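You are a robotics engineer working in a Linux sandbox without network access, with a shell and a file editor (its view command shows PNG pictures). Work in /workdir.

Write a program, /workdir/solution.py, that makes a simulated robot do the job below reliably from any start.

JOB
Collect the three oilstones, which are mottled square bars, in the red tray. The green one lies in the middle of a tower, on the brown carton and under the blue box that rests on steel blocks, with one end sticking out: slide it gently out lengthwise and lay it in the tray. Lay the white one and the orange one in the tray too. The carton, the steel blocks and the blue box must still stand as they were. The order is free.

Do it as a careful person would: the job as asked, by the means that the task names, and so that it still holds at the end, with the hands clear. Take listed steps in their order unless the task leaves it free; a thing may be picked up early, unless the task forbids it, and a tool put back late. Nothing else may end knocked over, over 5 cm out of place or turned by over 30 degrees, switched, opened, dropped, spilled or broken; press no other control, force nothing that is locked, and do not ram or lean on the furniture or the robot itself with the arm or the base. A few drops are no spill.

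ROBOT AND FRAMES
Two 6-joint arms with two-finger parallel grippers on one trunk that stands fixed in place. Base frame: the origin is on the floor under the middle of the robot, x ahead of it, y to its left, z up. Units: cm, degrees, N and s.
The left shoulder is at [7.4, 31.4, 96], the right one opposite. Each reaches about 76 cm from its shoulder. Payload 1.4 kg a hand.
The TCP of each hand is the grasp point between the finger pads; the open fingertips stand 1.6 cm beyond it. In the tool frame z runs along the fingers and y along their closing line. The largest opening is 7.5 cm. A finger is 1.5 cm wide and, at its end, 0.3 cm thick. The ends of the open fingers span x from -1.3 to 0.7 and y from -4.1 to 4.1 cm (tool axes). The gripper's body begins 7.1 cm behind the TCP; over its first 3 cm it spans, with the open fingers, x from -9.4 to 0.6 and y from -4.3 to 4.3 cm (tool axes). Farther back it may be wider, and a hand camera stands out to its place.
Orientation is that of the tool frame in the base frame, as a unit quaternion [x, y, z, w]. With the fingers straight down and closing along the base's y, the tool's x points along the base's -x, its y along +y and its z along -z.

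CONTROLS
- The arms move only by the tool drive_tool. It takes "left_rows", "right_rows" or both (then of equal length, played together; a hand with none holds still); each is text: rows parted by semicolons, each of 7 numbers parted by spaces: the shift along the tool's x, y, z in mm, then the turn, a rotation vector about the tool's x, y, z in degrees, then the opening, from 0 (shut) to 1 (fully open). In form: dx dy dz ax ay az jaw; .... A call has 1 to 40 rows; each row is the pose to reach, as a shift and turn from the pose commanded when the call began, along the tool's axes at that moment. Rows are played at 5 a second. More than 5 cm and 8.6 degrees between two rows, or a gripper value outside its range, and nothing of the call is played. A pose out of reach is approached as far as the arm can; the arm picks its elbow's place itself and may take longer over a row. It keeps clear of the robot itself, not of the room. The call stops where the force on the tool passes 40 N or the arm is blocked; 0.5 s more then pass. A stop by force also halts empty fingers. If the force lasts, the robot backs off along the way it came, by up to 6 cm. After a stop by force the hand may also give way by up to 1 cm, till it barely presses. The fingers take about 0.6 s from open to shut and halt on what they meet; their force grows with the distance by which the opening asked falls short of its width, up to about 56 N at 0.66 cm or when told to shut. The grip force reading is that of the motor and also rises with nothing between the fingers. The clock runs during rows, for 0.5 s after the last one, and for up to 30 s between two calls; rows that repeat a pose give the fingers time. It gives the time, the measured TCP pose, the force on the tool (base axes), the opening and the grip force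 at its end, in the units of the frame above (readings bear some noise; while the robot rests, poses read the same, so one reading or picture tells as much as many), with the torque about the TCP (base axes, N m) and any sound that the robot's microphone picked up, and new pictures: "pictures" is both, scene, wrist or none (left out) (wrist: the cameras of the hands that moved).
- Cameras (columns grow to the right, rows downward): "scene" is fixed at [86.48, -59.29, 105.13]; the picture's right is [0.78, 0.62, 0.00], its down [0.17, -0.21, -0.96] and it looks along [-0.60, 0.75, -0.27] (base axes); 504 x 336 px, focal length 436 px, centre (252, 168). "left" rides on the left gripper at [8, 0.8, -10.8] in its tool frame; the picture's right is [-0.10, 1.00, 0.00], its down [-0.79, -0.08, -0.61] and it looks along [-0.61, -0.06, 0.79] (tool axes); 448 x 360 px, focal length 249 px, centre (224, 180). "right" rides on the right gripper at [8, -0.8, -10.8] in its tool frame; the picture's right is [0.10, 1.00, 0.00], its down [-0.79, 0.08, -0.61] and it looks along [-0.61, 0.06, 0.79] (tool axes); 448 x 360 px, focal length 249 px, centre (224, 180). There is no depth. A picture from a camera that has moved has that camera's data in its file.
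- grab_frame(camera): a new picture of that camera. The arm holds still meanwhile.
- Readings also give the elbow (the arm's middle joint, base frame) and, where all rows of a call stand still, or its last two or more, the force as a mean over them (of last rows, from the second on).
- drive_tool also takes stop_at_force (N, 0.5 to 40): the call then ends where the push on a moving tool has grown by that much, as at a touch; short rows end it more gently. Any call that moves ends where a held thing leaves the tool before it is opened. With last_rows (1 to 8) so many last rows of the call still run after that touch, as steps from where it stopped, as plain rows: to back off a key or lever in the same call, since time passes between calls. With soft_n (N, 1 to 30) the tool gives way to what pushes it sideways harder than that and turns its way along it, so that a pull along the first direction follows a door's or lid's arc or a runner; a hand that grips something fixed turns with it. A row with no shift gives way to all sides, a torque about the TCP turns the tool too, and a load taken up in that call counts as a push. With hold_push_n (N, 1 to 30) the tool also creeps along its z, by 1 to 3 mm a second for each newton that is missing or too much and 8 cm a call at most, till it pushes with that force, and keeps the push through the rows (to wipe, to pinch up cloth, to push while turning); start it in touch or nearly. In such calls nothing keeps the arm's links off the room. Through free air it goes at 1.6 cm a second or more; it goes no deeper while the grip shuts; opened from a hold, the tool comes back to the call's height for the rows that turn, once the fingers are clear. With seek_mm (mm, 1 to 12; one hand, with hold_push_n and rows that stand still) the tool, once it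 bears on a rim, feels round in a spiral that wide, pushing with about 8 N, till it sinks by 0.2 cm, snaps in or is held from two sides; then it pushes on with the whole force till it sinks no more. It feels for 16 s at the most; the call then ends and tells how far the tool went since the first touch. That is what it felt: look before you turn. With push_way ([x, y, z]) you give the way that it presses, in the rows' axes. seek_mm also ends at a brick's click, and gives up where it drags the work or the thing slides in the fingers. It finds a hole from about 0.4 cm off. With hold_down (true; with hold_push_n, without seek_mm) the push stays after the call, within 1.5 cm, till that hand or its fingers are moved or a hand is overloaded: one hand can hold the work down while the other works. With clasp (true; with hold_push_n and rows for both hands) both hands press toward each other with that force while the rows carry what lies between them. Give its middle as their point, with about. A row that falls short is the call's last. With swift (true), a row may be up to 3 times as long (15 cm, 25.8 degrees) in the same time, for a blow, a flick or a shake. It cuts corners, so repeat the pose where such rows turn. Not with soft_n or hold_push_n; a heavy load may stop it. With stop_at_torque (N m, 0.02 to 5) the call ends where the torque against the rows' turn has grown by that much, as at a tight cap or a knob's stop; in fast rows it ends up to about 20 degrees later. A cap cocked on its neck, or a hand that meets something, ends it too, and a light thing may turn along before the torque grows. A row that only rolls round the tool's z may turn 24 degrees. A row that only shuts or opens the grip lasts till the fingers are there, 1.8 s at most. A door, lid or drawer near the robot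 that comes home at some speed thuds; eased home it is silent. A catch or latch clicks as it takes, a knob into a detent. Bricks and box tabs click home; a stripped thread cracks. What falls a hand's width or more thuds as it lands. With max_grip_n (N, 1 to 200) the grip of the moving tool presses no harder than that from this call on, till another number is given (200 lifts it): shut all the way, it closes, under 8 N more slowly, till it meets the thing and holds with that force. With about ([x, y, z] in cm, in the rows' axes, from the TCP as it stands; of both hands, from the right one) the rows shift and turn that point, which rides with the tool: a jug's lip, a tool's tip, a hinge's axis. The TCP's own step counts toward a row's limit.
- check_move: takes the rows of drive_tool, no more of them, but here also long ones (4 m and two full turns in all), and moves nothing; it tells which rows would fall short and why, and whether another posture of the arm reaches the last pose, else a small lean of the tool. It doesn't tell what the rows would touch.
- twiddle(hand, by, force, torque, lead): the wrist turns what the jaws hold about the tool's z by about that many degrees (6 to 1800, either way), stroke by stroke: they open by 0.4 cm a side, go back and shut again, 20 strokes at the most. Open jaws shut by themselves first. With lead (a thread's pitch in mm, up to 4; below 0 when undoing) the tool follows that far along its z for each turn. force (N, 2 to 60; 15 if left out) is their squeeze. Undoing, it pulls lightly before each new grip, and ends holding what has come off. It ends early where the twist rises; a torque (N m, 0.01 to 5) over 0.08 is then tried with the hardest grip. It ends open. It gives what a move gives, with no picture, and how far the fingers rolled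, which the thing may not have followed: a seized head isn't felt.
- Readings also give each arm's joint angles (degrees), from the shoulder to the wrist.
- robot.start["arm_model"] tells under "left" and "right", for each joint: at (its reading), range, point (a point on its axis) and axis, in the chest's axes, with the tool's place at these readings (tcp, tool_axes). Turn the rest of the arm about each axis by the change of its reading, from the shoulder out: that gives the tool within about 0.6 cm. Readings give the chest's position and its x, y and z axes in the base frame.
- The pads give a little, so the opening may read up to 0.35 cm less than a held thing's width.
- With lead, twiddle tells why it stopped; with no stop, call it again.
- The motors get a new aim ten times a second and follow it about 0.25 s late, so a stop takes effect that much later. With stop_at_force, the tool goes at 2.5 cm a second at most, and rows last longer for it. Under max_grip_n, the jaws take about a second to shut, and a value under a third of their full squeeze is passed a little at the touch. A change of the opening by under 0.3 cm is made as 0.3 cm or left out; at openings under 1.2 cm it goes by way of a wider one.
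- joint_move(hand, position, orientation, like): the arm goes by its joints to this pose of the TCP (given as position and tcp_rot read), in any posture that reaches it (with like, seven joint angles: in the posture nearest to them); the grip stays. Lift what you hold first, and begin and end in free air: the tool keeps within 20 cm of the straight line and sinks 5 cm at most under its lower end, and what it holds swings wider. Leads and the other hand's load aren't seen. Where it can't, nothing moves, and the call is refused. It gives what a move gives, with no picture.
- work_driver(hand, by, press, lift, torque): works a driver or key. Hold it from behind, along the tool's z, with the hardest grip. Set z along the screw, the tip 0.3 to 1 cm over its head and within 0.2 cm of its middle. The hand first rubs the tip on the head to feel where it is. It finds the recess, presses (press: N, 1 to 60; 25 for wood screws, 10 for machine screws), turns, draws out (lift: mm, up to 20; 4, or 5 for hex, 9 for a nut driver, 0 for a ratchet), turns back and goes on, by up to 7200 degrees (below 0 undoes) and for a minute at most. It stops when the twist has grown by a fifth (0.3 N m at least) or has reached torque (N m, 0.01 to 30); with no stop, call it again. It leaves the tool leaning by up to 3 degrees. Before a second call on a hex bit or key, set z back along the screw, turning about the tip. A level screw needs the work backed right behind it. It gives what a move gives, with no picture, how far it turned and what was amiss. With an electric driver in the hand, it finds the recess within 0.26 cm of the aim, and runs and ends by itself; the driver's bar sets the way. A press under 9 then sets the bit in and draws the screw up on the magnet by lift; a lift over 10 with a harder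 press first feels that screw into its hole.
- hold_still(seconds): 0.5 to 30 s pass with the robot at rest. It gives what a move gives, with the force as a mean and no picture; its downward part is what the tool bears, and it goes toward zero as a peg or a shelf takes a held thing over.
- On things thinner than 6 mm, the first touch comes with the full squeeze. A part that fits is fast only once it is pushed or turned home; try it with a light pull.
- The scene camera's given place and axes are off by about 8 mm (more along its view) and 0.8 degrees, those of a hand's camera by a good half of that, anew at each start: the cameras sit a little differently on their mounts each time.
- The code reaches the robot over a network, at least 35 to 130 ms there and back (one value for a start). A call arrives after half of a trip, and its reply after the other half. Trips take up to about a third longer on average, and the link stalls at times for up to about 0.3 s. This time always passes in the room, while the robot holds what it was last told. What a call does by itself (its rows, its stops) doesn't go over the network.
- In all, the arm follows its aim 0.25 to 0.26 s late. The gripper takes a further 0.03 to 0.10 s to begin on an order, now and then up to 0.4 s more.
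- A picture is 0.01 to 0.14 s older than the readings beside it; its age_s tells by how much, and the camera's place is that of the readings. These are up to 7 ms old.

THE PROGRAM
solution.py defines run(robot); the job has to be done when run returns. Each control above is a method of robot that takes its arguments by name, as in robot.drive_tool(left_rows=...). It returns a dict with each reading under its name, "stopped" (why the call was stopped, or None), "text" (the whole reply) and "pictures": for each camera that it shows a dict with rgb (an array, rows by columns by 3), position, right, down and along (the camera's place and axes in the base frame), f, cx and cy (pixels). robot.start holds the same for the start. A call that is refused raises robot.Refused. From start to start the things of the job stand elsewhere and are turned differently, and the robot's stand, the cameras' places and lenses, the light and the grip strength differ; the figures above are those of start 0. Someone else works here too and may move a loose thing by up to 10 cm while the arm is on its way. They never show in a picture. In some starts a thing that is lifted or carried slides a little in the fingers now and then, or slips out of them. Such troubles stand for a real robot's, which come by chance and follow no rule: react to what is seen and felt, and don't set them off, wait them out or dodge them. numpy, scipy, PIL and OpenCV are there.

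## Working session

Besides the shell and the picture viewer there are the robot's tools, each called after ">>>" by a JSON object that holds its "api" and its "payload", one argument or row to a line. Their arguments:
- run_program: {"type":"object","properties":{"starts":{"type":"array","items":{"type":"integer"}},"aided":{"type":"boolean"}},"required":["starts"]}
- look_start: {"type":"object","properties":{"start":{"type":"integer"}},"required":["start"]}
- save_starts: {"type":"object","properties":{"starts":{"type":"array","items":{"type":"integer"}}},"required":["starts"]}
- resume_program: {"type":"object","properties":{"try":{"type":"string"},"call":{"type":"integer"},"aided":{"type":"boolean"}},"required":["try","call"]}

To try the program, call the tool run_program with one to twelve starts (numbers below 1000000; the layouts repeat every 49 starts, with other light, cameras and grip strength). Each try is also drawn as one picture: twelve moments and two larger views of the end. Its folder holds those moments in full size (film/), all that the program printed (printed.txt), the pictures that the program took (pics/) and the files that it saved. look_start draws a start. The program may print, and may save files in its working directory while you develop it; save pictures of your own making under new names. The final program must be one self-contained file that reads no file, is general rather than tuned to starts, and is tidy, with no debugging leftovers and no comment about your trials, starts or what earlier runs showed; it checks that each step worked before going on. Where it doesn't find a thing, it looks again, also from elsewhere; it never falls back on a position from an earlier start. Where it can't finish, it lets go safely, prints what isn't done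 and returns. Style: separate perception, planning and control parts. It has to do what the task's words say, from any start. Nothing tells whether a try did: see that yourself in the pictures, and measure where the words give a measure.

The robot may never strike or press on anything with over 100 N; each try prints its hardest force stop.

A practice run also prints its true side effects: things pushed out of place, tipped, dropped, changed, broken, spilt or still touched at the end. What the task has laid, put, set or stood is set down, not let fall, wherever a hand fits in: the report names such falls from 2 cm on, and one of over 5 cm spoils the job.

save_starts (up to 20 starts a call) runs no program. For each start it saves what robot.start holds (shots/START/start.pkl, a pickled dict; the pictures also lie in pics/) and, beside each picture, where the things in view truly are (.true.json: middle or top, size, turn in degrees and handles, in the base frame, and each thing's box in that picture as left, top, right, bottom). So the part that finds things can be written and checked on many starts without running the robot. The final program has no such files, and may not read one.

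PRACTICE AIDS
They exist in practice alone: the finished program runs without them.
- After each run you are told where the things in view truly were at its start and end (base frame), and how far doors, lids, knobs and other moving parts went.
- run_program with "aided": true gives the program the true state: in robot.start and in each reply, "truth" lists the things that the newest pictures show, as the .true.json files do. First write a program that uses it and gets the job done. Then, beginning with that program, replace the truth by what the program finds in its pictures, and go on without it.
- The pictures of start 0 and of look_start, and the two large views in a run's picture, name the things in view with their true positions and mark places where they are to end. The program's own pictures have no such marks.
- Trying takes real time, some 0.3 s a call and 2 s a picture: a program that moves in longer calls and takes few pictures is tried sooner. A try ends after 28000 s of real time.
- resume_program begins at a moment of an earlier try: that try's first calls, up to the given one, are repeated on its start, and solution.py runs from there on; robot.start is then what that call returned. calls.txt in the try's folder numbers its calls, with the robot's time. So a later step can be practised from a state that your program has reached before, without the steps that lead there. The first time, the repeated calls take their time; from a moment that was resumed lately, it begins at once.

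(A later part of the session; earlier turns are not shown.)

View /workdir/dev/m1.png

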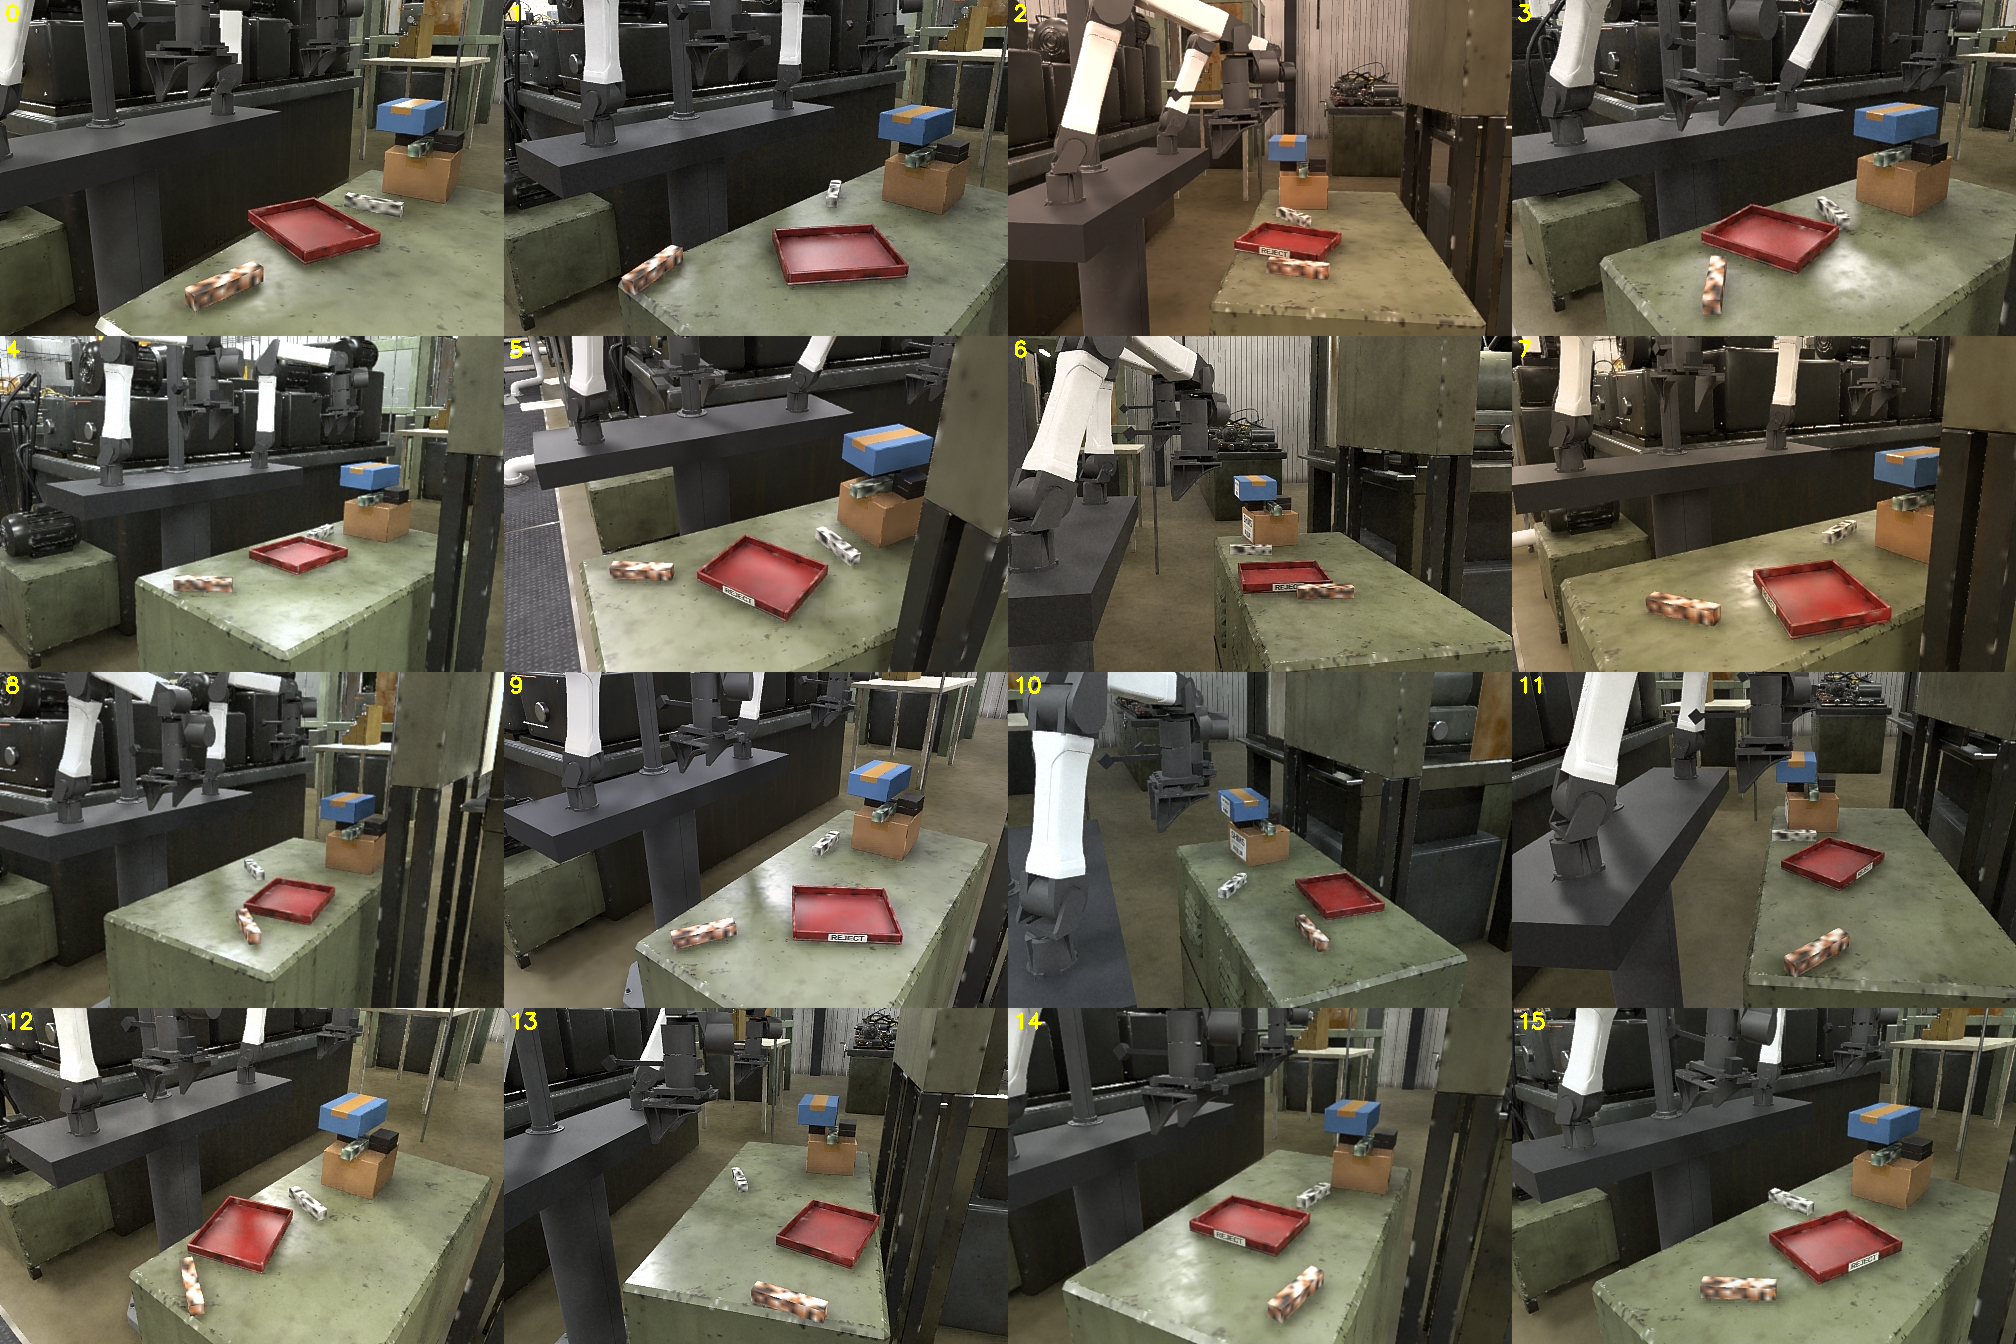

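View /workdir/dev/m2.png

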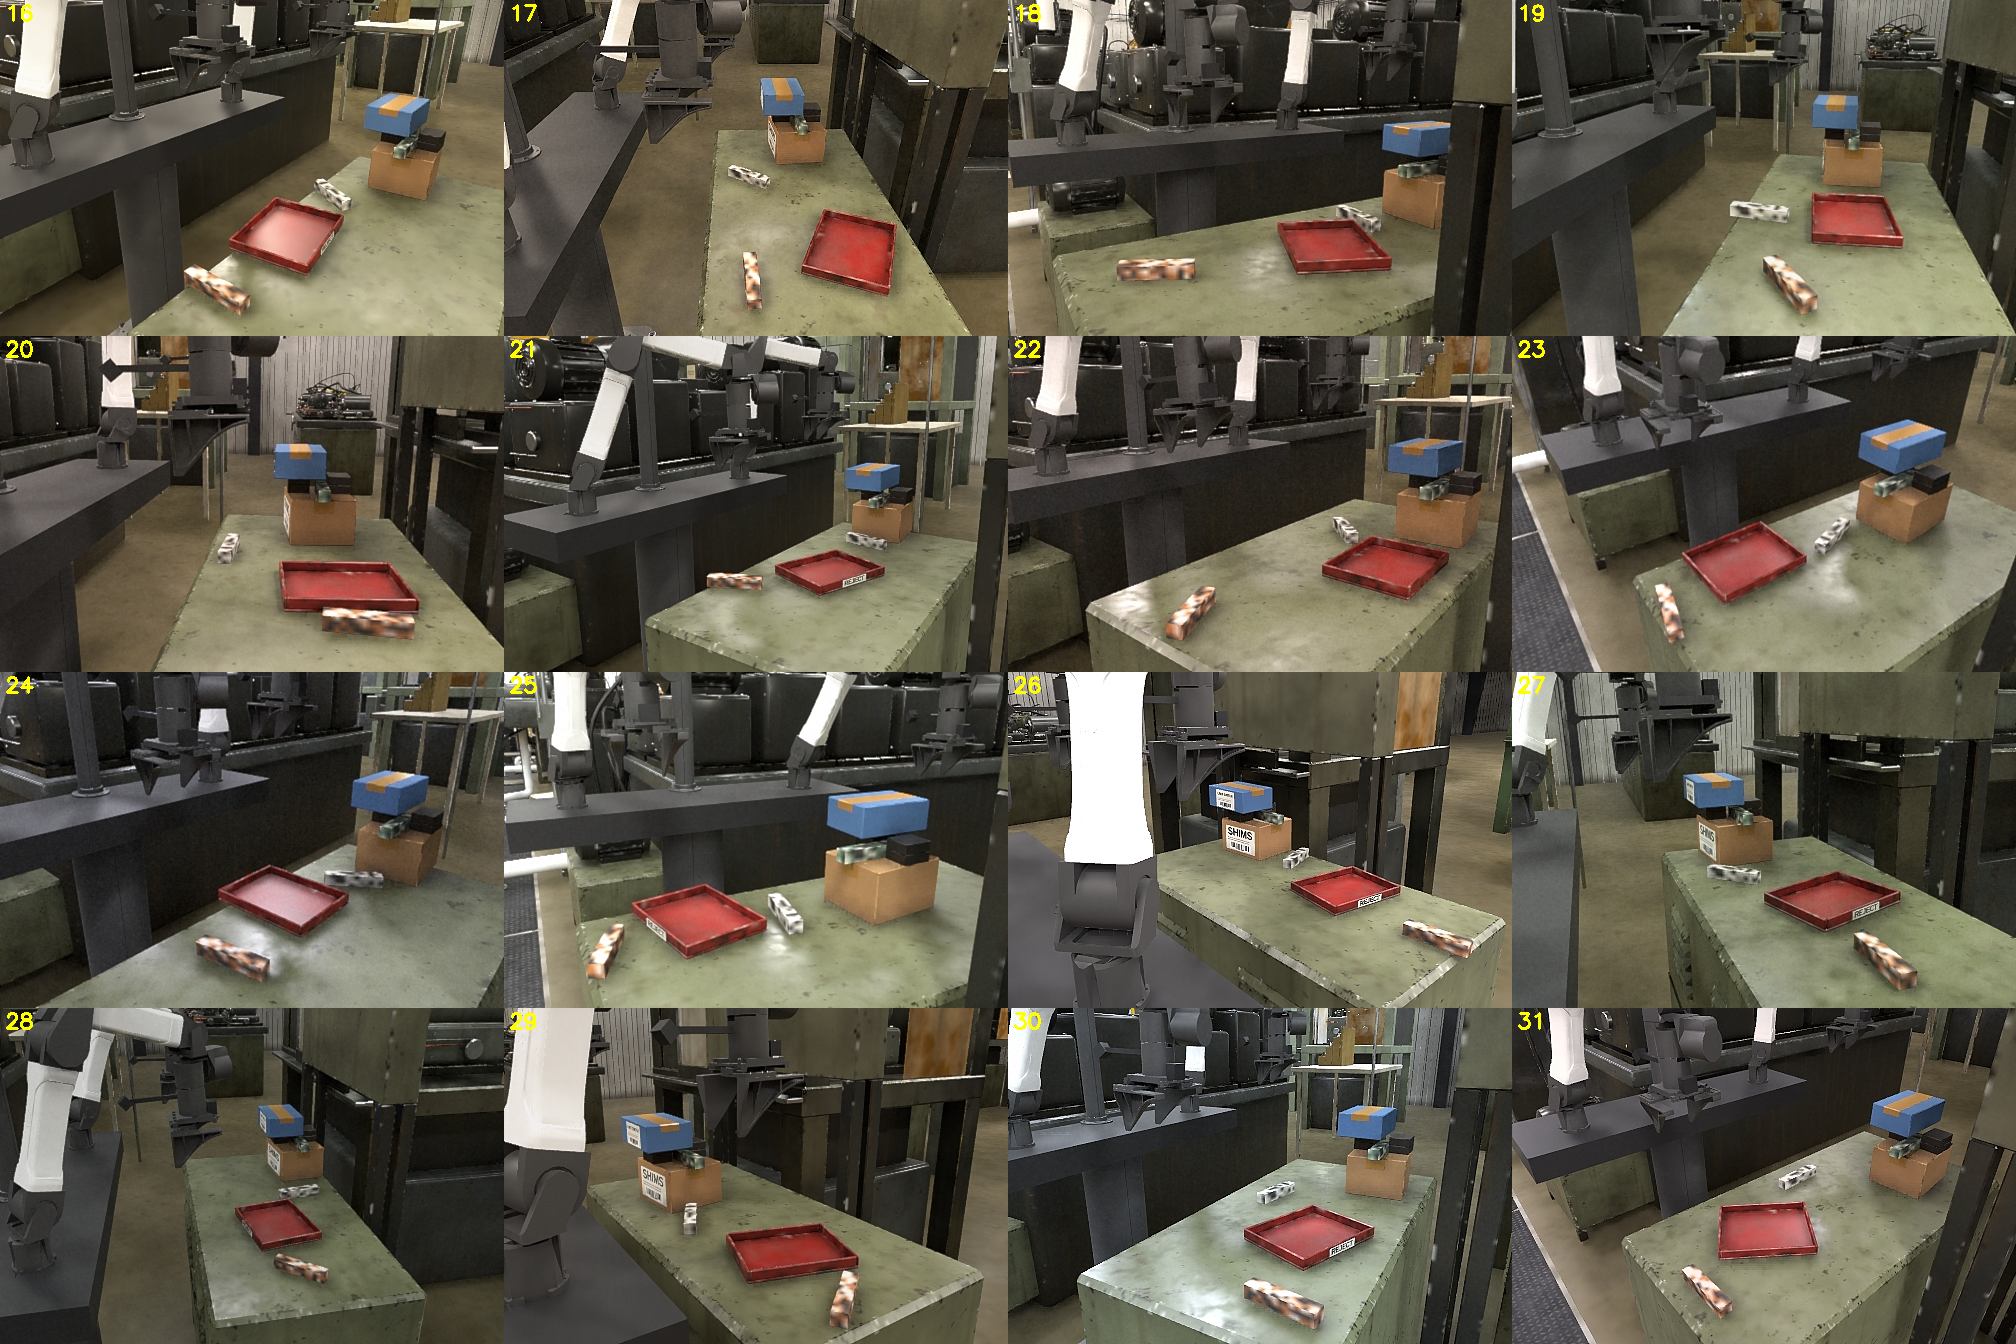

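View /workdir/dev/m3.png

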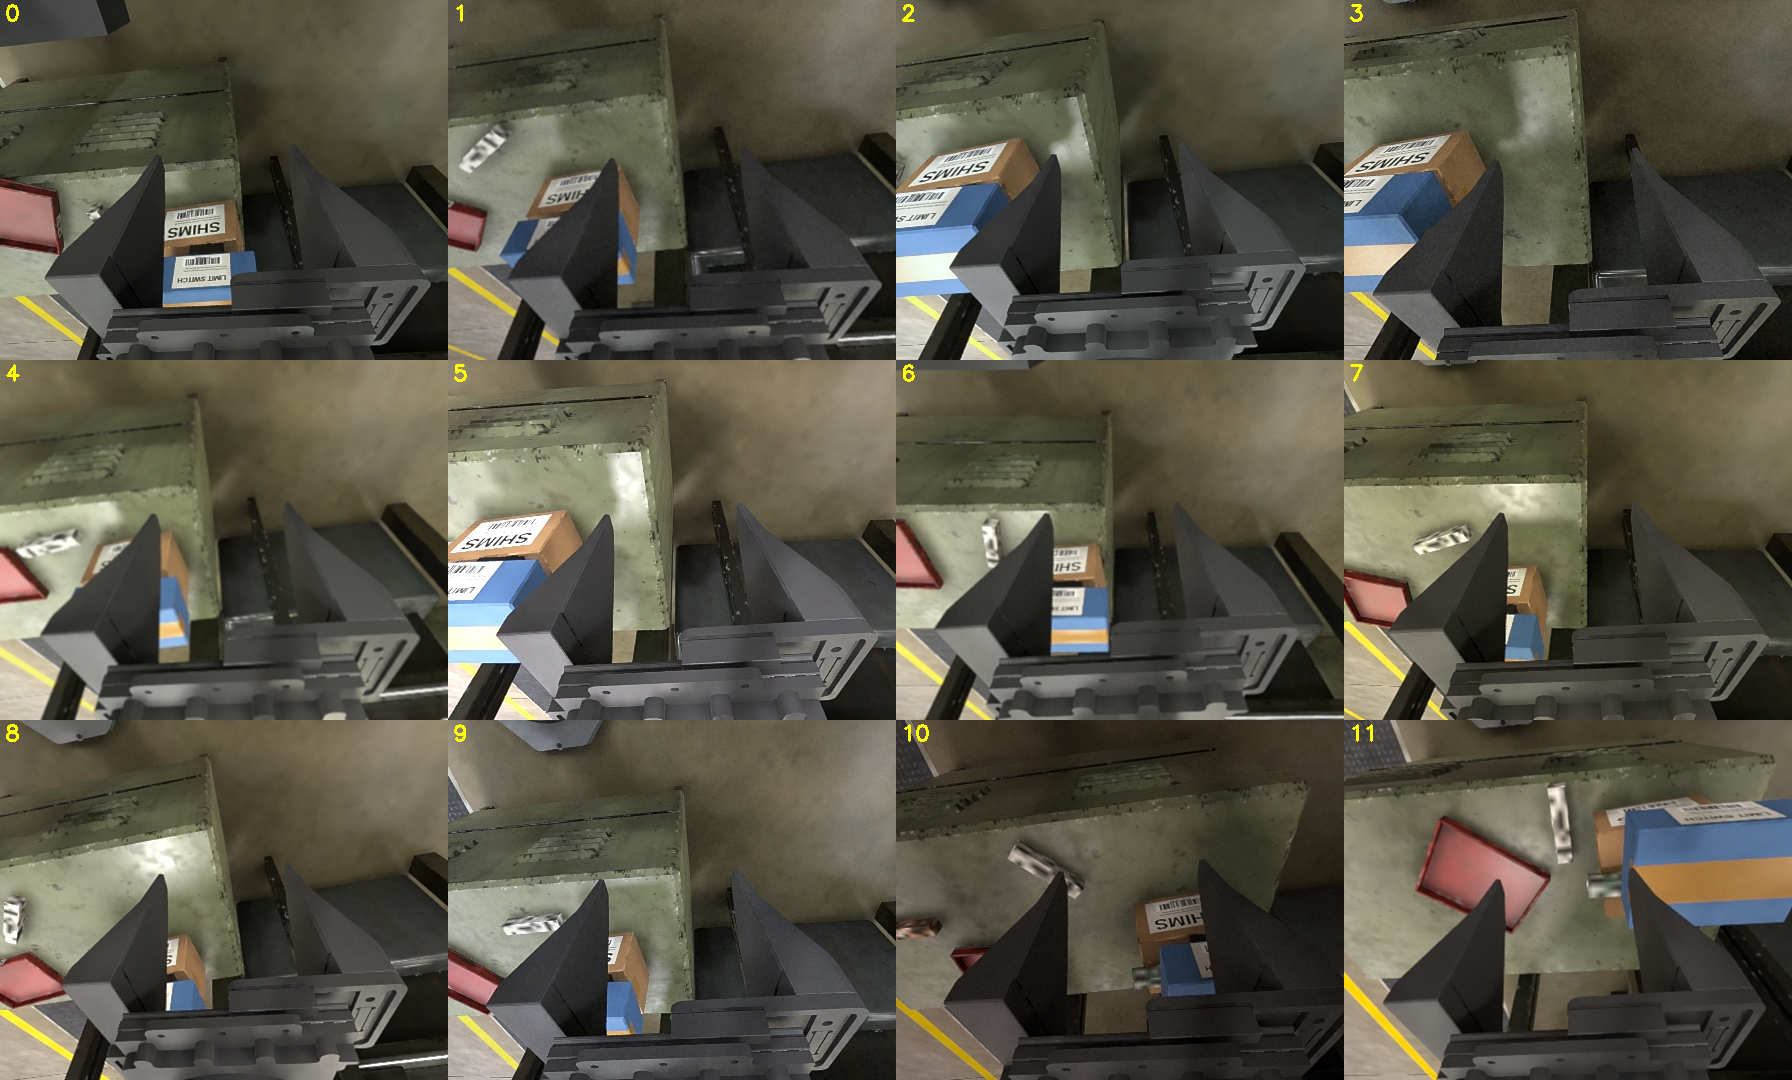

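```bash
cd /workdir; cat > dev/truth.py <<'E'
import pickle,json,glob,os,sys
import numpy as np
def things(n):
    T={}
    for c in ['scene','left','right']:
        for t in json.load(open(f'/workdir/shots/{n}/pics/000_{c}.true.json'))['things']:
            if 'centre' in t: T[(t['name'],tuple(t['centre']))]=t
            elif t['name']=='reject tray': T[('traytop',)]=t
    return list(T.values())
def start(n): return pickle.load(open(f'/workdir/shots/{n}/start.pkl','rb'))
if __name__=='__main__':
  for n in sorted(int(x) for x in os.listdir('/workdir/shots')):
    s=start(n); T=things(n)
    st=sorted([t for t in T if t['name']=='oilstone'],key=lambda t:-t['centre'][1])
    tr=[t for t in T if t['name']=='reject tray']
    bx=[t for t in T if t['name']=='spares box']
    print(n,' '.join(f"({t['centre'][0]:.0f},{t['centre'][1]:.0f},{t['centre'][2]:.0f},{t['yaw']:.0f})" for t in st),'tray',[( (t.get('centre') or t.get('top'))[:2],t['yaw']) for t in tr][:1],'box',[(t['centre'],t['yaw']) for t in bx], set(t['name'] for t in T)-{'oilstone','reject tray','spares box','carton','steel block blank'} or '')
E
python3 dev/truth.py
```

```text
0 (58,40,82,-90) (54,24,72,7) (50,-19,72,-103) tray [([48.9, 6.1], 156.0)] box [([52.5, 46.0, 88.0], -90.0)] 
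1 (56,21,82,-90) (40,10,72,-60) (39,-39,72,-74) tray [([56.7, -13.3], -129.0)] box [([50.9, 27.0, 88.0], -90.0)] 
2 (49,26,82,-90) (47,11,72,132) (50,-24,72,170) tray [([46.9, -9.0], -19.0)] box [([44.1, 32.0, 88.0], -90.0)] 
3 (48,25,82,-90) (44,9,72,157) (52,-24,72,-37) tray [([44.2, -7.0], -162.0)] box [([42.5, 31.0, 88.0], -90.0)] 
4 (58,25,82,-90) (48,13,72,99) (56,-37,72,42) tray [([56.1, -6.2], -91.0)] box [([52.5, 31.3, 88.0], -90.0)] 
5 (52,23,82,-90) (56,11,72,-177) (47,-28,72,-120) tray [([57.4, -7.0], 30.0)] box [([47.5, 28.8, 88.0], -90.0)] 
6 (58,35,82,-90) (49,24,72,166) (58,-12,72,-7) tray [([51.9, -0.3], -4.0)] box [([52.5, 40.8, 88.0], -90.0)] 
7 (63,26,82,-90) (47,20,72,-72) (61,-25,72,-145) tray [([68.1, -4.9], -16.0)] box [([57.8, 32.0, 88.0], -90.0)] 
8 (68,21,82,-90) (47,-0,72,-39) (67,-32,72,139) tray [([66.5, -13.4], -81.0)] box [([62.6, 27.0, 88.0], -90.0)] 
9 (62,21,82,-90) (49,13,72,-86) (50,-35,72,-122) tray [([67.5, -13.0], 34.0)] box [([56.7, 27.0, 88.0], -90.0)] 
10 (64,31,82,-90) (48,14,72,-137) (57,-16,72,90) tray [([72.0, -0.9], 87.0)] box [([59.1, 37.0, 88.0], -90.0)] 
11 (42,31,82,-90) (37,21,72,-178) (41,-28,72,-138) tray [([46.7, 5.9], 53.0)] box [([37.4, 37.0, 88.0], -90.0)] 
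12 (58,13,82,-90) (54,-3,72,-21) (53,-39,72,147) tray [([49.7, -21.1], -72.0)] box [([52.5, 18.9, 88.0], -90.0)] 
13 (67,31,82,-90) (43,14,72,116) (64,-32,72,170) tray [([69.4, -7.4], -107.0)] box [([62.1, 37.0, 88.0], -90.0)] 
14 (64,26,82,-90) (56,12,72,-101) (66,-25,72,-102) tray [([49.2, -7.6], -4.0)] box [([59.4, 32.0, 88.0], -90.0)] 
15 (56,21,82,-90) (42,2,72,0) (57,-29,72,-141) tray [([59.6, -6.4], 74.0)] box [([50.6, 27.0, 88.0], -90.0)] 
16 (58,32,82,-90) (46,17,72,-31) (46,-25,72,-2) tray [([46.5, -3.0], 96.0)] box [([52.5, 38.5, 88.0], -90.0)] 
17 (60,26,82,-90) (45,13,72,143) (44,-24,72,-88) tray [([65.2, -16.4], -114.0)] box [([55.2, 32.0, 88.0], -90.0)] 
18 (52,35,82,-90) (49,20,72,177) (53,-25,72,-116) tray [([57.4, 5.6], 157.0)] box [([47.5, 40.9, 88.0], -90.0)] 
19 (58,26,82,-90) (40,-1,72,176) (50,-25,72,-52) tray [([58.6, 0.8], 96.0)] box [([53.1, 32.0, 88.0], -90.0)] 
20 (54,26,82,-90) (35,15,72,87) (57,-15,72,-6) tray [([55.5, -2.1], -177.0)] box [([49.1, 32.0, 88.0], -90.0)] 
21 (52,37,82,-90) (52,27,72,169) (40,-17,72,25) tray [([54.2, 0.8], 69.0)] box [([47.5, 42.8, 88.0], -90.0)] 
22 (72,21,82,-90) (55,12,72,136) (58,-36,72,114) tray [([71.7, -1.2], -89.0)] box [([66.8, 27.0, 88.0], -90.0)] 
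23 (58,17,82,-90) (54,2,72,110) (55,-37,72,-13) tray [([49.8, -18.3], -88.0)] box [([52.5, 23.0, 88.0], -90.0)] 
24 (58,37,82,-90) (54,26,72,-145) (54,-10,72,9) tray [([47.6, 10.4], -180.0)] box [([52.5, 43.4, 88.0], -90.0)] 
25 (52,16,82,-90) (50,0,72,170) (50,-30,72,156) tray [([44.8, -14.2], 12.0)] box [([47.5, 22.6, 88.0], -90.0)] 
26 (77,26,82,-90) (77,14,72,-161) (64,-34,72,-86) tray [([70.0, -8.5], -10.0)] box [([71.6, 32.0, 88.0], -90.0)] 
27 (52,38,82,-90) (46,25,72,134) (55,-18,72,-92) tray [([59.5, 4.8], 17.0)] box [([47.5, 43.8, 88.0], -90.0)] 
28 (71,31,82,-90) (67,16,72,6) (56,-22,72,139) tray [([56.0, -0.8], -81.0)] box [([66.4, 37.0, 88.0], -90.0)] 
29 (48,20,82,-90) (42,8,72,-118) (47,-33,72,-143) tray [([49.9, -15.4], 162.0)] box [([42.5, 26.1, 88.0], -90.0)] 
30 (73,21,82,-90) (52,6,72,-101) (74,-35,72,-8) tray [([68.5, -12.4], 70.0)] box [([67.8, 27.0, 88.0], -90.0)] 
31 (63,31,82,-90) (44,12,72,-89) (61,-28,72,0) tray [([54.8, -9.1], -126.0)] box [([57.9, 37.0, 88.0], -90.0)] 
32 (56,21,82,-90) (38,8,72,-66) (46,-30,72,-178) tray [([59.5, -3.3], -29.0)] box [([50.8, 27.0, 88.0], -90.0)] 
33 (48,18,82,-90) (38,5,72,146) (50,-29,72,-114) tray [([53.4, -10.1], -1.0)] box [([42.5, 24.3, 88.0], -90.0)] 
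34 (62,21,82,-90) (57,9,72,-124) (61,-36,72,-155) tray [([68.2, -13.9], -8.0)] box [([56.7, 27.0, 88.0], -90.0)] 
35 (58,41,82,-90) (51,27,72,-23) (58,-17,72,-176) tray [([56.0, 3.6], -80.0)] box [([52.5, 47.4, 88.0], -90.0)] 
36 (52,13,82,-90) (52,3,72,12) (41,-41,72,-19) tray [([52.0, -19.3], -112.0)] box [([47.5, 18.7, 88.0], -90.0)] 
37 (48,27,82,-90) (49,19,72,13) (40,-22,72,0) tray [([50.5, -6.5], 46.0)] box [([42.5, 33.1, 88.0], -90.0)] 
38 (49,26,82,-90) (41,5,72,-171) (42,-34,72,15) tray [([52.3, -9.7], -9.0)] box [([44.0, 32.0, 88.0], -90.0)] 
39 (58,35,82,-90) (48,23,72,43) (52,-24,72,-127) tray [([47.7, 6.5], 176.0)] box [([52.5, 40.9, 88.0], -90.0)] 
40 (52,26,82,-90) (47,10,72,-82) (49,-29,72,22) tray [([49.1, -13.6], 180.0)] box [([47.5, 32.6, 88.0], -90.0)] 
41 (52,33,82,-90) (44,23,72,-9) (57,-21,72,140) tray [([57.4, 1.1], 38.0)] box [([47.5, 38.8, 88.0], -90.0)] 
42 (48,18,82,-90) (40,8,72,-13) (47,-36,72,6) tray [([53.1, -23.0], -173.0)] box [([42.5, 24.1, 88.0], -90.0)] 
43 (58,18,82,-90) (59,8,72,18) (47,-35,72,-6) tray [([61.0, -14.6], -65.0)] box [([52.5, 23.9, 88.0], -90.0)] 
44 (66,31,82,-90) (69,17,72,78) (52,-26,72,-79) tray [([59.3, -3.3], 95.0)] box [([60.9, 37.0, 88.0], -90.0)] 
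45 (62,26,82,-90) (43,17,72,-11) (58,-22,72,-109) tray [([66.6, -1.0], 134.0)] box [([56.5, 32.0, 88.0], -90.0)] 
46 (48,31,82,-90) (43,18,72,27) (49,-21,72,-50) tray [([44.8, -0.7], 39.0)] box [([42.6, 37.0, 88.0], -90.0)] 
47 (61,26,82,-90) (56,4,72,-4) (65,-20,72,-75) tray [([49.0, -11.0], -178.0)] box [([55.7, 32.0, 88.0], -90.0)] 
48 (59,26,82,-90) (47,7,72,-173) (56,-28,72,68) tray [([54.8, -5.1], 173.0)] box [([54.1, 32.0, 88.0], -90.0)] 
49 (58,40,82,-90) (54,24,72,7) (50,-19,72,-103) tray [([48.9, 6.1], 156.0)] box [([52.5, 46.0, 88.0], -90.0)] 
50 (56,21,82,-90) (40,10,72,-60) (39,-39,72,-74) tray [([56.7, -13.3], -129.0)] box [([50.9, 27.0, 88.0], -90.0)] 
51 (49,26,82,-90) (47,11,72,132) (50,-24,72,170) tray [([46.9, -9.0], -19.0)] box [([44.1, 32.0, 88.0], -90.0)] 
52 (48,25,82,-90) (44,9,72,157) (52,-24,72,-37) tray [([44.2, -7.0], -162.0)] box [([42.5, 31.0, 88.0], -90.0)] 
53 (58,25,82,-90) (48,13,72,99) (56,-37,72,42) tray [([56.1, -6.2], -91.0)] box [([52.5, 31.3, 88.0], -90.0)] 
54 (52,23,82,-90) (56,11,72,-177) (47,-28,72,-120) tray [([57.4, -7.0], 30.0)] box [([47.5, 28.8, 88.0], -90.0)] 
55 (58,35,82,-90) (49,24,72,166) (58,-12,72,-7) tray [([51.9, -0.3], -4.0)] box [([52.5, 40.8, 88.0], -90.0)] 
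56 (63,26,82,-90) (47,20,72,-72) (61,-25,72,-145) tray [([68.1, -4.9], -16.0)] box [([57.8, 32.0, 88.0], -90.0)] 
57 (68,21,82,-90) (47,-0,72,-39) (67,-32,72,139) tray [([66.5, -13.4], -81.0)] box [([62.6, 27.0, 88.0], -90.0)] 
58 (62,21,82,-90) (49,13,72,-86) (50,-35,72,-122) tray [([67.5, -13.0], 34.0)] box [([56.7, 27.0, 88.0], -90.0)] 
59 (64,31,82,-90) (48,14,72,-137) (57,-16,72,90) tray [([72.0, -0.9], 87.0)] box [([59.1, 37.0, 88.0], -90.0)] 
```

```bash
cd /workdir; cat > dev/camchk.py <<'E'
import sys; sys.path.insert(0,'dev')
from truth import *
from scipy.optimize import least_squares
from scipy.spatial.transform import Rotation as Ro
def corners(t):
    s=np.array(t['size'])/2; a=np.radians(t['yaw'])
    R=np.array([[np.cos(a),-np.sin(a),0],[np.sin(a),np.cos(a),0],[0,0,1]])
    c=np.array(t['centre'],float); c[2]=np.mean(t['foot_top_z'])
    return np.array([[i,j,k] for i in(-1,1) for j in(-1,1) for k in(-1,1)])*s@R.T+c
def boxres(pic,T,x):
    R=Ro.from_rotvec(np.radians(x[3:6])).as_matrix()@np.array([pic['right'],pic['down'],pic['along']]).T
    p=np.array(pic['position'])+x[:3]
    out=[]
    H,W=pic['rgb'].shape[:2]
    for t in T:
        if 'box' not in t or 'centre' not in t: continue
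        q=(corners(t)-p)@R
        if q[:,2].min()<1: continue
        u=q[:,:2]/q[:,2:]*pic['f']+[pic['cx'],pic['cy']]
        b=np.r_[u.min(0),u.max(0)]
        for k in range(4):
            v=t['box'][k]
            if 1<v<(W if k%2==0 else H)-2: out.append(b[k]-v)
    return np.array(out)
if __name__=='__main__':
  for n in range(12):
    s=start(n)
    for c in ['scene','left','right']:
        T=json.load(open(f'shots/{n}/pics/000_{c}.true.json'))['things']
        pic=s['pictures'][c]
        r0=boxres(pic,T,np.zeros(6))
        if len(r0)<8: continue
        r=least_squares(lambda x:np.r_[boxres(pic,T,x),x*0.1],np.zeros(6))
        print(n,c,len(r0),'rms0 %.1f'%np.sqrt(np.mean(r0**2)),'rms %.2f'%np.sqrt(np.mean(r.fun[:-6]**2)),np.round(r.x,2))
E
python3 dev/camchk.py; python3 - <<'E'
import sys; sys.path.insert(0,'/workdir/dev')
from truth import *
for n in (0,1,2,10):
  for side in ('left','right'):
    m=start(n)['arm_model'][side]; P=np.array(m['point']);A=np.array(m['axis'])
    print(n,side,m['at'],np.round([np.linalg.norm(P[i+1]-P[i]) for i in range(6)],2), np.round(np.array(m['tool_axes'])@(np.array(m['tcp'])-P[6]),2),np.round(np.array(m['tool_axes'])@(np.array(m['tcp'])-P[4]),2))
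E
```

```text
0 scene 40 rms0 2.8 rms 1.73 [ 1.55 -0.21 -1.12  0.06  1.55  0.11]
0 left 19 rms0 17.4 rms 7.09 [-13.    -5.73  -9.93   5.62 -20.22   5.68]
0 right 24 rms0 10.9 rms 4.31 [-5.45  3.15 -4.75 -5.51 -8.96 -0.33]
1 scene 40 rms0 5.2 rms 1.96 [ 1.23 -0.22 -1.13  0.69  2.1   0.06]
1 left 15 rms0 11.6 rms 4.70 [-2.69  2.26 -0.22  2.17 -7.87 -4.6 ]
1 right 33 rms0 14.9 rms 8.23 [ 0.13 -5.9  -1.72  6.2  -2.01  3.65]
2 scene 40 rms0 7.3 rms 1.01 [ 1.34 -0.62 -0.29  1.1   1.35 -0.52]
2 left 9 rms0 25.1 rms 13.54 [ -4.5   12.66  -5.81  -4.17 -21.57 -12.42]
2 right 18 rms0 10.2 rms 6.05 [-3.64  1.31 -3.52 -3.05 -9.94  0.45]
3 scene 40 rms0 2.9 rms 2.11 [ 1.11 -0.38 -1.29  0.04  1.58  0.35]
3 right 14 rms0 23.6 rms 18.34 [-2.15 -2.5   0.95 -0.5   0.6  -0.42]
4 scene 40 rms0 3.3 rms 2.28 [-0.73 -0.24 -2.27  0.62  0.39  0.04]
4 left 15 rms0 14.3 rms 2.10 [ -7.29   0.34  -2.23   5.07 -12.22   0.66]
4 right 28 rms0 15.2 rms 10.13 [ -4.02  -2.46  -6.35   2.2  -10.31  -0.46]
5 scene 36 rms0 5.1 rms 3.05 [ 2.15 -3.11 -1.54  0.85  1.23 -1.18]
5 left 10 rms0 26.6 rms 11.01 [ -8.02  14.37 -13.01 -17.05 -20.29  -3.38]
5 right 28 rms0 16.8 rms 11.14 [-3.82 -6.57 -6.29  5.16 -7.31 -0.33]
6 scene 40 rms0 5.2 rms 1.35 [ 0.27  0.07 -0.94  1.16 -0.49  0.01]
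6 left 19 rms0 23.3 rms 10.04 [-19.2  -17.26  -6.26  11.55 -20.12  16.94]
6 right 28 rms0 15.0 rms 11.14 [-2.64 -4.71 -4.19 -0.2  -6.27  4.68]
7 scene 24 rms0 6.6 rms 4.90 [ 3.6   0.18 -2.53 -0.73  4.34  0.91]
7 left 12 rms0 28.7 rms 11.59 [-17.35 -24.47  -6.93  13.39 -19.21  20.17]
7 right 15 rms0 15.3 rms 8.02 [ -9.34   6.85  -1.98  -3.3   -5.34 -10.08]
8 scene 28 rms0 4.8 rms 1.43 [ 1.45 -2.33 -1.09  0.97  0.14  0.96]
8 left 15 rms0 27.6 rms 10.69 [-18.98 -19.15  -6.    15.08 -17.7    9.48]
8 right 15 rms0 13.0 rms 11.93 [-4.51  6.55 -2.95 -3.53 -6.25 -7.38]
9 scene 32 rms0 5.2 rms 1.85 [ 0.63 -2.51 -2.61  1.43  1.89 -1.49]
9 left 16 rms0 36.7 rms 15.66 [-21.26 -26.48  -0.07  15.07 -11.81  17.4 ]
9 right 21 rms0 10.9 rms 7.53 [ 0.2  -0.54 -0.44 -0.28 -0.17 -1.48]
10 scene 32 rms0 2.8 rms 2.13 [ 3.35 -0.53 -4.05  1.61 -0.61  1.54]
10 left 23 rms0 26.5 rms 13.95 [-7.76 -9.1   6.4   9.96 -1.12  7.97]
10 right 18 rms0 8.7 rms 4.94 [-7.91  3.76 -3.05 -1.73 -8.13 -5.27]
11 scene 40 rms0 4.8 rms 1.46 [ 0.07 -0.61 -0.47 -0.44  1.05 -0.64]
11 left 19 rms0 18.8 rms 11.25 [-1.26  2.15  3.3  -1.05  2.67  1.09]
11 right 18 rms0 11.7 rms 1.52 [ 0.76 -0.68 -0.18 -1.92  0.03 -0.51]
0 left [-45.58, 4.07, 0.0, 102.57, 73.12, 90.42, -45.29] [ 4.55  0.   26.4  25.23  8.38  5.3 ] [ 4.4 -0.  13.1] [ 4.36 -0.04 24.03]
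0 right [44.43, 17.53, 0.0, 86.82, 75.27, 90.09, 44.44] [ 4.55  0.   26.4  25.23  8.38  5.29] [ 4.4  0.  13.1] [4.400e+00 1.000e-02 2.403e+01]
1 left [-27.62, 5.15, 0.0, 97.06, 77.58, 90.52, -27.25] [ 4.55  0.   26.4  25.23  8.38  5.3 ] [ 4.41 -0.   13.1 ] [ 4.38 -0.06 24.03]
1 right [26.35, 7.95, 0.0, 89.23, 82.82, 89.66, 26.28] [ 4.55  0.   26.4  25.23  8.39  5.3 ] [ 4.4  0.  13.1] [ 4.39 -0.03 24.03]
2 left [-36.49, 24.66, 0.0, 84.25, 70.41, 90.79, -36.28] [ 4.55  0.   26.4  25.22  8.4   5.3 ] [4.400e+00 1.000e-02 1.311e+01] [ 4.34 -0.08 24.04]
2 right [32.32, 18.34, 0.0, 93.38, 68.11, 89.71, 32.31] [ 4.55  0.   26.4  25.23  8.39  5.3 ] [ 4.41  0.   13.1 ] [ 4.39 -0.03 24.03]
10 left [6.89, 17.67, 0.0, 88.32, 73.8, 90.35, 6.95] [ 4.55  0.   26.39 25.22  8.39  5.29] [ 4.4  0.  13.1] [ 4.4  -0.04 24.03]
10 right [43.54, 15.69, 0.0, 84.07, 80.23, 89.59, 43.32] [ 4.55  0.   26.4  25.22  8.39  5.3 ] [ 4.4 -0.  13.1] [ 4.35 -0.04 24.03]
```

```bash
cd /workdir; cat > dev/kin0.py <<'E'
import numpy as np, pickle
from scipy.spatial.transform import Rotation
def rot(axis,deg):
    a=np.asarray(axis,float); return Rotation.from_rotvec(a/np.linalg.norm(a)*np.radians(deg)).as_matrix()
class Arm:
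    """Closed-form kinematics, worked out of the arm model of the start."""
    def __init__(s,start,side):
        m=start['arm_model'][side]; keep=[0,1,3,4,5,6]
        C=np.array(start['chest axes'],float).T; c=np.array(start['chest position'],float)
        s.q0=np.array(m['at'],float)[keep]; s.lim=np.array(m['range'],float)[keep]
        P=np.array(m['point'],float)[keep]@C.T+c; A=np.array(m['axis'],float)[keep]@C.T
        s.P,s.A=P,A/np.linalg.norm(A,axis=1)[:,None]
        s.tcp=C@np.array(m['tcp'])+c; s.R0=Rotation.from_matrix(C@np.array(m['tool_axes'],float).T).as_matrix()
    def fk(s,q):
        R=np.eye(3); t=np.zeros(3); pts=[]
        for i in range(6):
            pts.append(R@s.P[i]+t)
            Ri=rot(s.A[i],q[i]-s.q0[i]); t=t+R@(s.P[i]-Ri@s.P[i]); R=R@Ri
        return R@s.tcp+t,R@s.R0,np.array(pts)
if __name__=='__main__':
  np.set_printoptions(precision=2,suppress=True)
  for n in (0,1):
   st=pickle.load(open(f'shots/{n}/start.pkl','rb'))
   for side in ('left','right'):
    a=Arm(st,side)
    for q in ([0,0,90,0,90,0],[10,0,90,0,90,0],[0,10,90,0,90,0],[0,0,100,0,90,0],[0,0,90,10,90,0],[0,0,90,0,100,0],[0,0,90,0,90,10]):
        p,R,pts=a.fk(q); print(side,q,p,'x',R[:,0],'z',R[:,2],pts[1],pts[2],pts[3])
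E
python3 dev/kin0.py
```

```text
left [0, 0, 90, 0, 90, 0] [ 56.54  29.99 123.98] x [-0. -0. -1.] z [ 1. -0. -0.] [ 8.01 30.01 95.99] [  8.01  30.01 122.39] [ 32.51  30.   128.38]
left [10, 0, 90, 0, 90, 0] [ 55.77  21.22 123.98] x [-0.  0. -1.] z [ 0.98 -0.17 -0.  ] [ 7.98 29.66 95.99] [  7.98  29.66 122.39] [ 32.11  25.4  128.38]
left [0, 10, 90, 0, 90, 0] [ 60.67  29.99 115.13] x [-0.17  0.   -0.98] z [ 0.98 -0.   -0.17] [ 8.01 30.01 95.99] [ 12.59  30.01 121.99] [ 37.76  30.   123.64]
left [0, 0, 100, 0, 90, 0] [ 56.08  29.99 115.53] x [-0.17  0.   -0.98] z [ 0.98 -0.   -0.17] [ 8.01 30.01 95.99] [  8.01  30.01 122.39] [ 33.18  30.   124.04]
left [0, 0, 90, 10, 90, 0] [ 55.41  29.99 119.88] x [-0.17  0.   -0.98] z [ 0.98 -0.   -0.17] [ 8.01 30.01 95.99] [  8.01  30.01 122.39] [ 32.51  30.   128.38]
left [0, 0, 90, 0, 100, 0] [ 56.29  32.88 123.98] x [-0.  0. -1.] z [ 0.98  0.17 -0.  ] [ 8.01 30.01 95.99] [  8.01  30.01 122.39] [ 32.51  30.   128.38]
left [0, 0, 90, 0, 90, 10] [ 56.54  29.23 124.05] x [-0.   -0.17 -0.98] z [ 1. -0. -0.] [ 8.01 30.01 95.99] [  8.01  30.01 122.39] [ 32.51  30.   128.38]
right [0, 0, 90, 0, 90, 0] [ 56.52 -30.   123.99] x [ 0. -0. -1.] z [ 1. -0.  0.] [  8.   -29.99  95.99] [  7.99 -29.98 122.39] [ 32.49 -29.99 128.38]
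right [10, 0, 90, 0, 90, 0] [ 55.75 -21.22 123.99] x [ 0. -0. -1.] z [0.98 0.17 0.  ] [  7.97 -29.65  95.99] [  7.96 -29.64 122.39] [ 32.09 -25.38 128.38]
right [0, 10, 90, 0, 90, 0] [ 60.64 -30.   115.13] x [-0.17 -0.   -0.98] z [ 0.98 -0.   -0.17] [  8.   -29.99  95.99] [ 12.58 -29.99 121.98] [ 37.75 -29.99 123.64]
right [0, 0, 100, 0, 90, 0] [ 56.06 -30.   115.54] x [-0.17 -0.   -0.98] z [ 0.98 -0.   -0.17] [  8.   -29.99  95.99] [  7.99 -29.98 122.39] [ 33.16 -29.99 124.04]
right [0, 0, 90, 10, 90, 0] [ 55.39 -30.   119.88] x [-0.17 -0.   -0.98] z [ 0.98 -0.   -0.17] [  8.   -29.99  95.99] [  7.99 -29.98 122.39] [ 32.49 -29.99 128.38]
right [0, 0, 90, 0, 100, 0] [ 56.27 -32.88 123.99] x [ 0. -0. -1.] z [ 0.98 -0.17  0.  ] [  8.   -29.99  95.99] [  7.99 -29.98 122.39] [ 32.49 -29.99 128.38]
right [0, 0, 90, 0, 90, 10] [ 56.52 -29.23 124.05] x [ 0.    0.17 -0.98] z [ 1. -0.  0.] [  8.   -29.99  95.99] [  7.99 -29.98 122.39] [ 32.49 -29.99 128.38]
left [0, 0, 90, 0, 90, 0] [ 56.52  29.98 123.98] x [-0. -0. -1.] z [ 1. -0. -0.] [ 7.98 29.99 95.99] [  7.98  29.99 122.39] [ 32.49  29.99 128.39]
left [10, 0, 90, 0, 90, 0] [ 55.74  21.21 123.98] x [-0. -0. -1.] z [ 0.98 -0.17 -0.  ] [ 7.95 29.65 95.99] [  7.95  29.65 122.39] [ 32.09  25.38 128.39]
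left [0, 10, 90, 0, 90, 0] [ 60.64  29.98 115.13] x [-0.17  0.   -0.98] z [ 0.98 -0.   -0.17] [ 7.98 29.99 95.99] [ 12.57  29.99 121.99] [ 37.74  29.98 123.64]
left [0, 0, 100, 0, 90, 0] [ 56.05  29.98 115.53] x [-0.17  0.   -0.98] z [ 0.98 -0.   -0.17] [ 7.98 29.99 95.99] [  7.98  29.99 122.39] [ 33.16  29.99 124.04]
left [0, 0, 90, 10, 90, 0] [ 55.39  29.98 119.87] x [-0.17  0.   -0.98] z [ 0.98 -0.   -0.17] [ 7.98 29.99 95.99] [  7.98  29.99 122.39] [ 32.49  29.99 128.39]
left [0, 0, 90, 0, 100, 0] [ 56.26  32.87 123.98] x [-0. -0. -1.] z [ 0.98  0.17 -0.  ] [ 7.98 29.99 95.99] [  7.98  29.99 122.39] [ 32.49  29.99 128.39]
left [0, 0, 90, 0, 90, 10] [ 56.52  29.22 124.05] x [-0.   -0.17 -0.98] z [ 1. -0. -0.] [ 7.98 29.99 95.99] [  7.98  29.99 122.39] [ 32.49  29.99 128.39]
right [0, 0, 90, 0, 90, 0] [ 56.51 -30.   123.99] x [-0.  0. -1.] z [ 1. -0. -0.] [  7.97 -30.    95.99] [  7.97 -30.   122.39] [ 32.47 -30.01 128.39]
right [10, 0, 90, 0, 90, 0] [ 55.74 -21.23 123.99] x [-0.  0. -1.] z [ 0.98  0.17 -0.  ] [  7.94 -29.65  95.99] [  7.94 -29.65 122.39] [ 32.07 -25.41 128.39]
right [0, 10, 90, 0, 90, 0] [ 60.63 -30.   115.13] x [-0.17  0.   -0.98] z [ 0.98 -0.   -0.17] [  7.97 -30.    95.99] [ 12.56 -30.   121.99] [ 37.73 -30.01 123.65]
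right [0, 0, 100, 0, 90, 0] [ 56.05 -30.   115.54] x [-0.17  0.   -0.98] z [ 0.98 -0.   -0.17] [  7.97 -30.    95.99] [  7.97 -30.   122.39] [ 33.14 -30.01 124.05]
right [0, 0, 90, 10, 90, 0] [ 55.38 -30.   119.88] x [-0.17  0.   -0.98] z [ 0.98 -0.   -0.17] [  7.97 -30.    95.99] [  7.97 -30.   122.39] [ 32.47 -30.01 128.39]
right [0, 0, 90, 0, 100, 0] [ 56.25 -32.89 123.99] x [-0.  0. -1.] z [ 0.98 -0.17 -0.  ] [  7.97 -30.    95.99] [  7.97 -30.   122.39] [ 32.47 -30.01 128.39]
right [0, 0, 90, 0, 90, 10] [ 56.51 -29.24 124.06] x [-0.    0.17 -0.98] z [ 1. -0. -0.] [  7.97 -30.    95.99] [  7.97 -30.   122.39] [ 32.47 -30.01 128.39]
```

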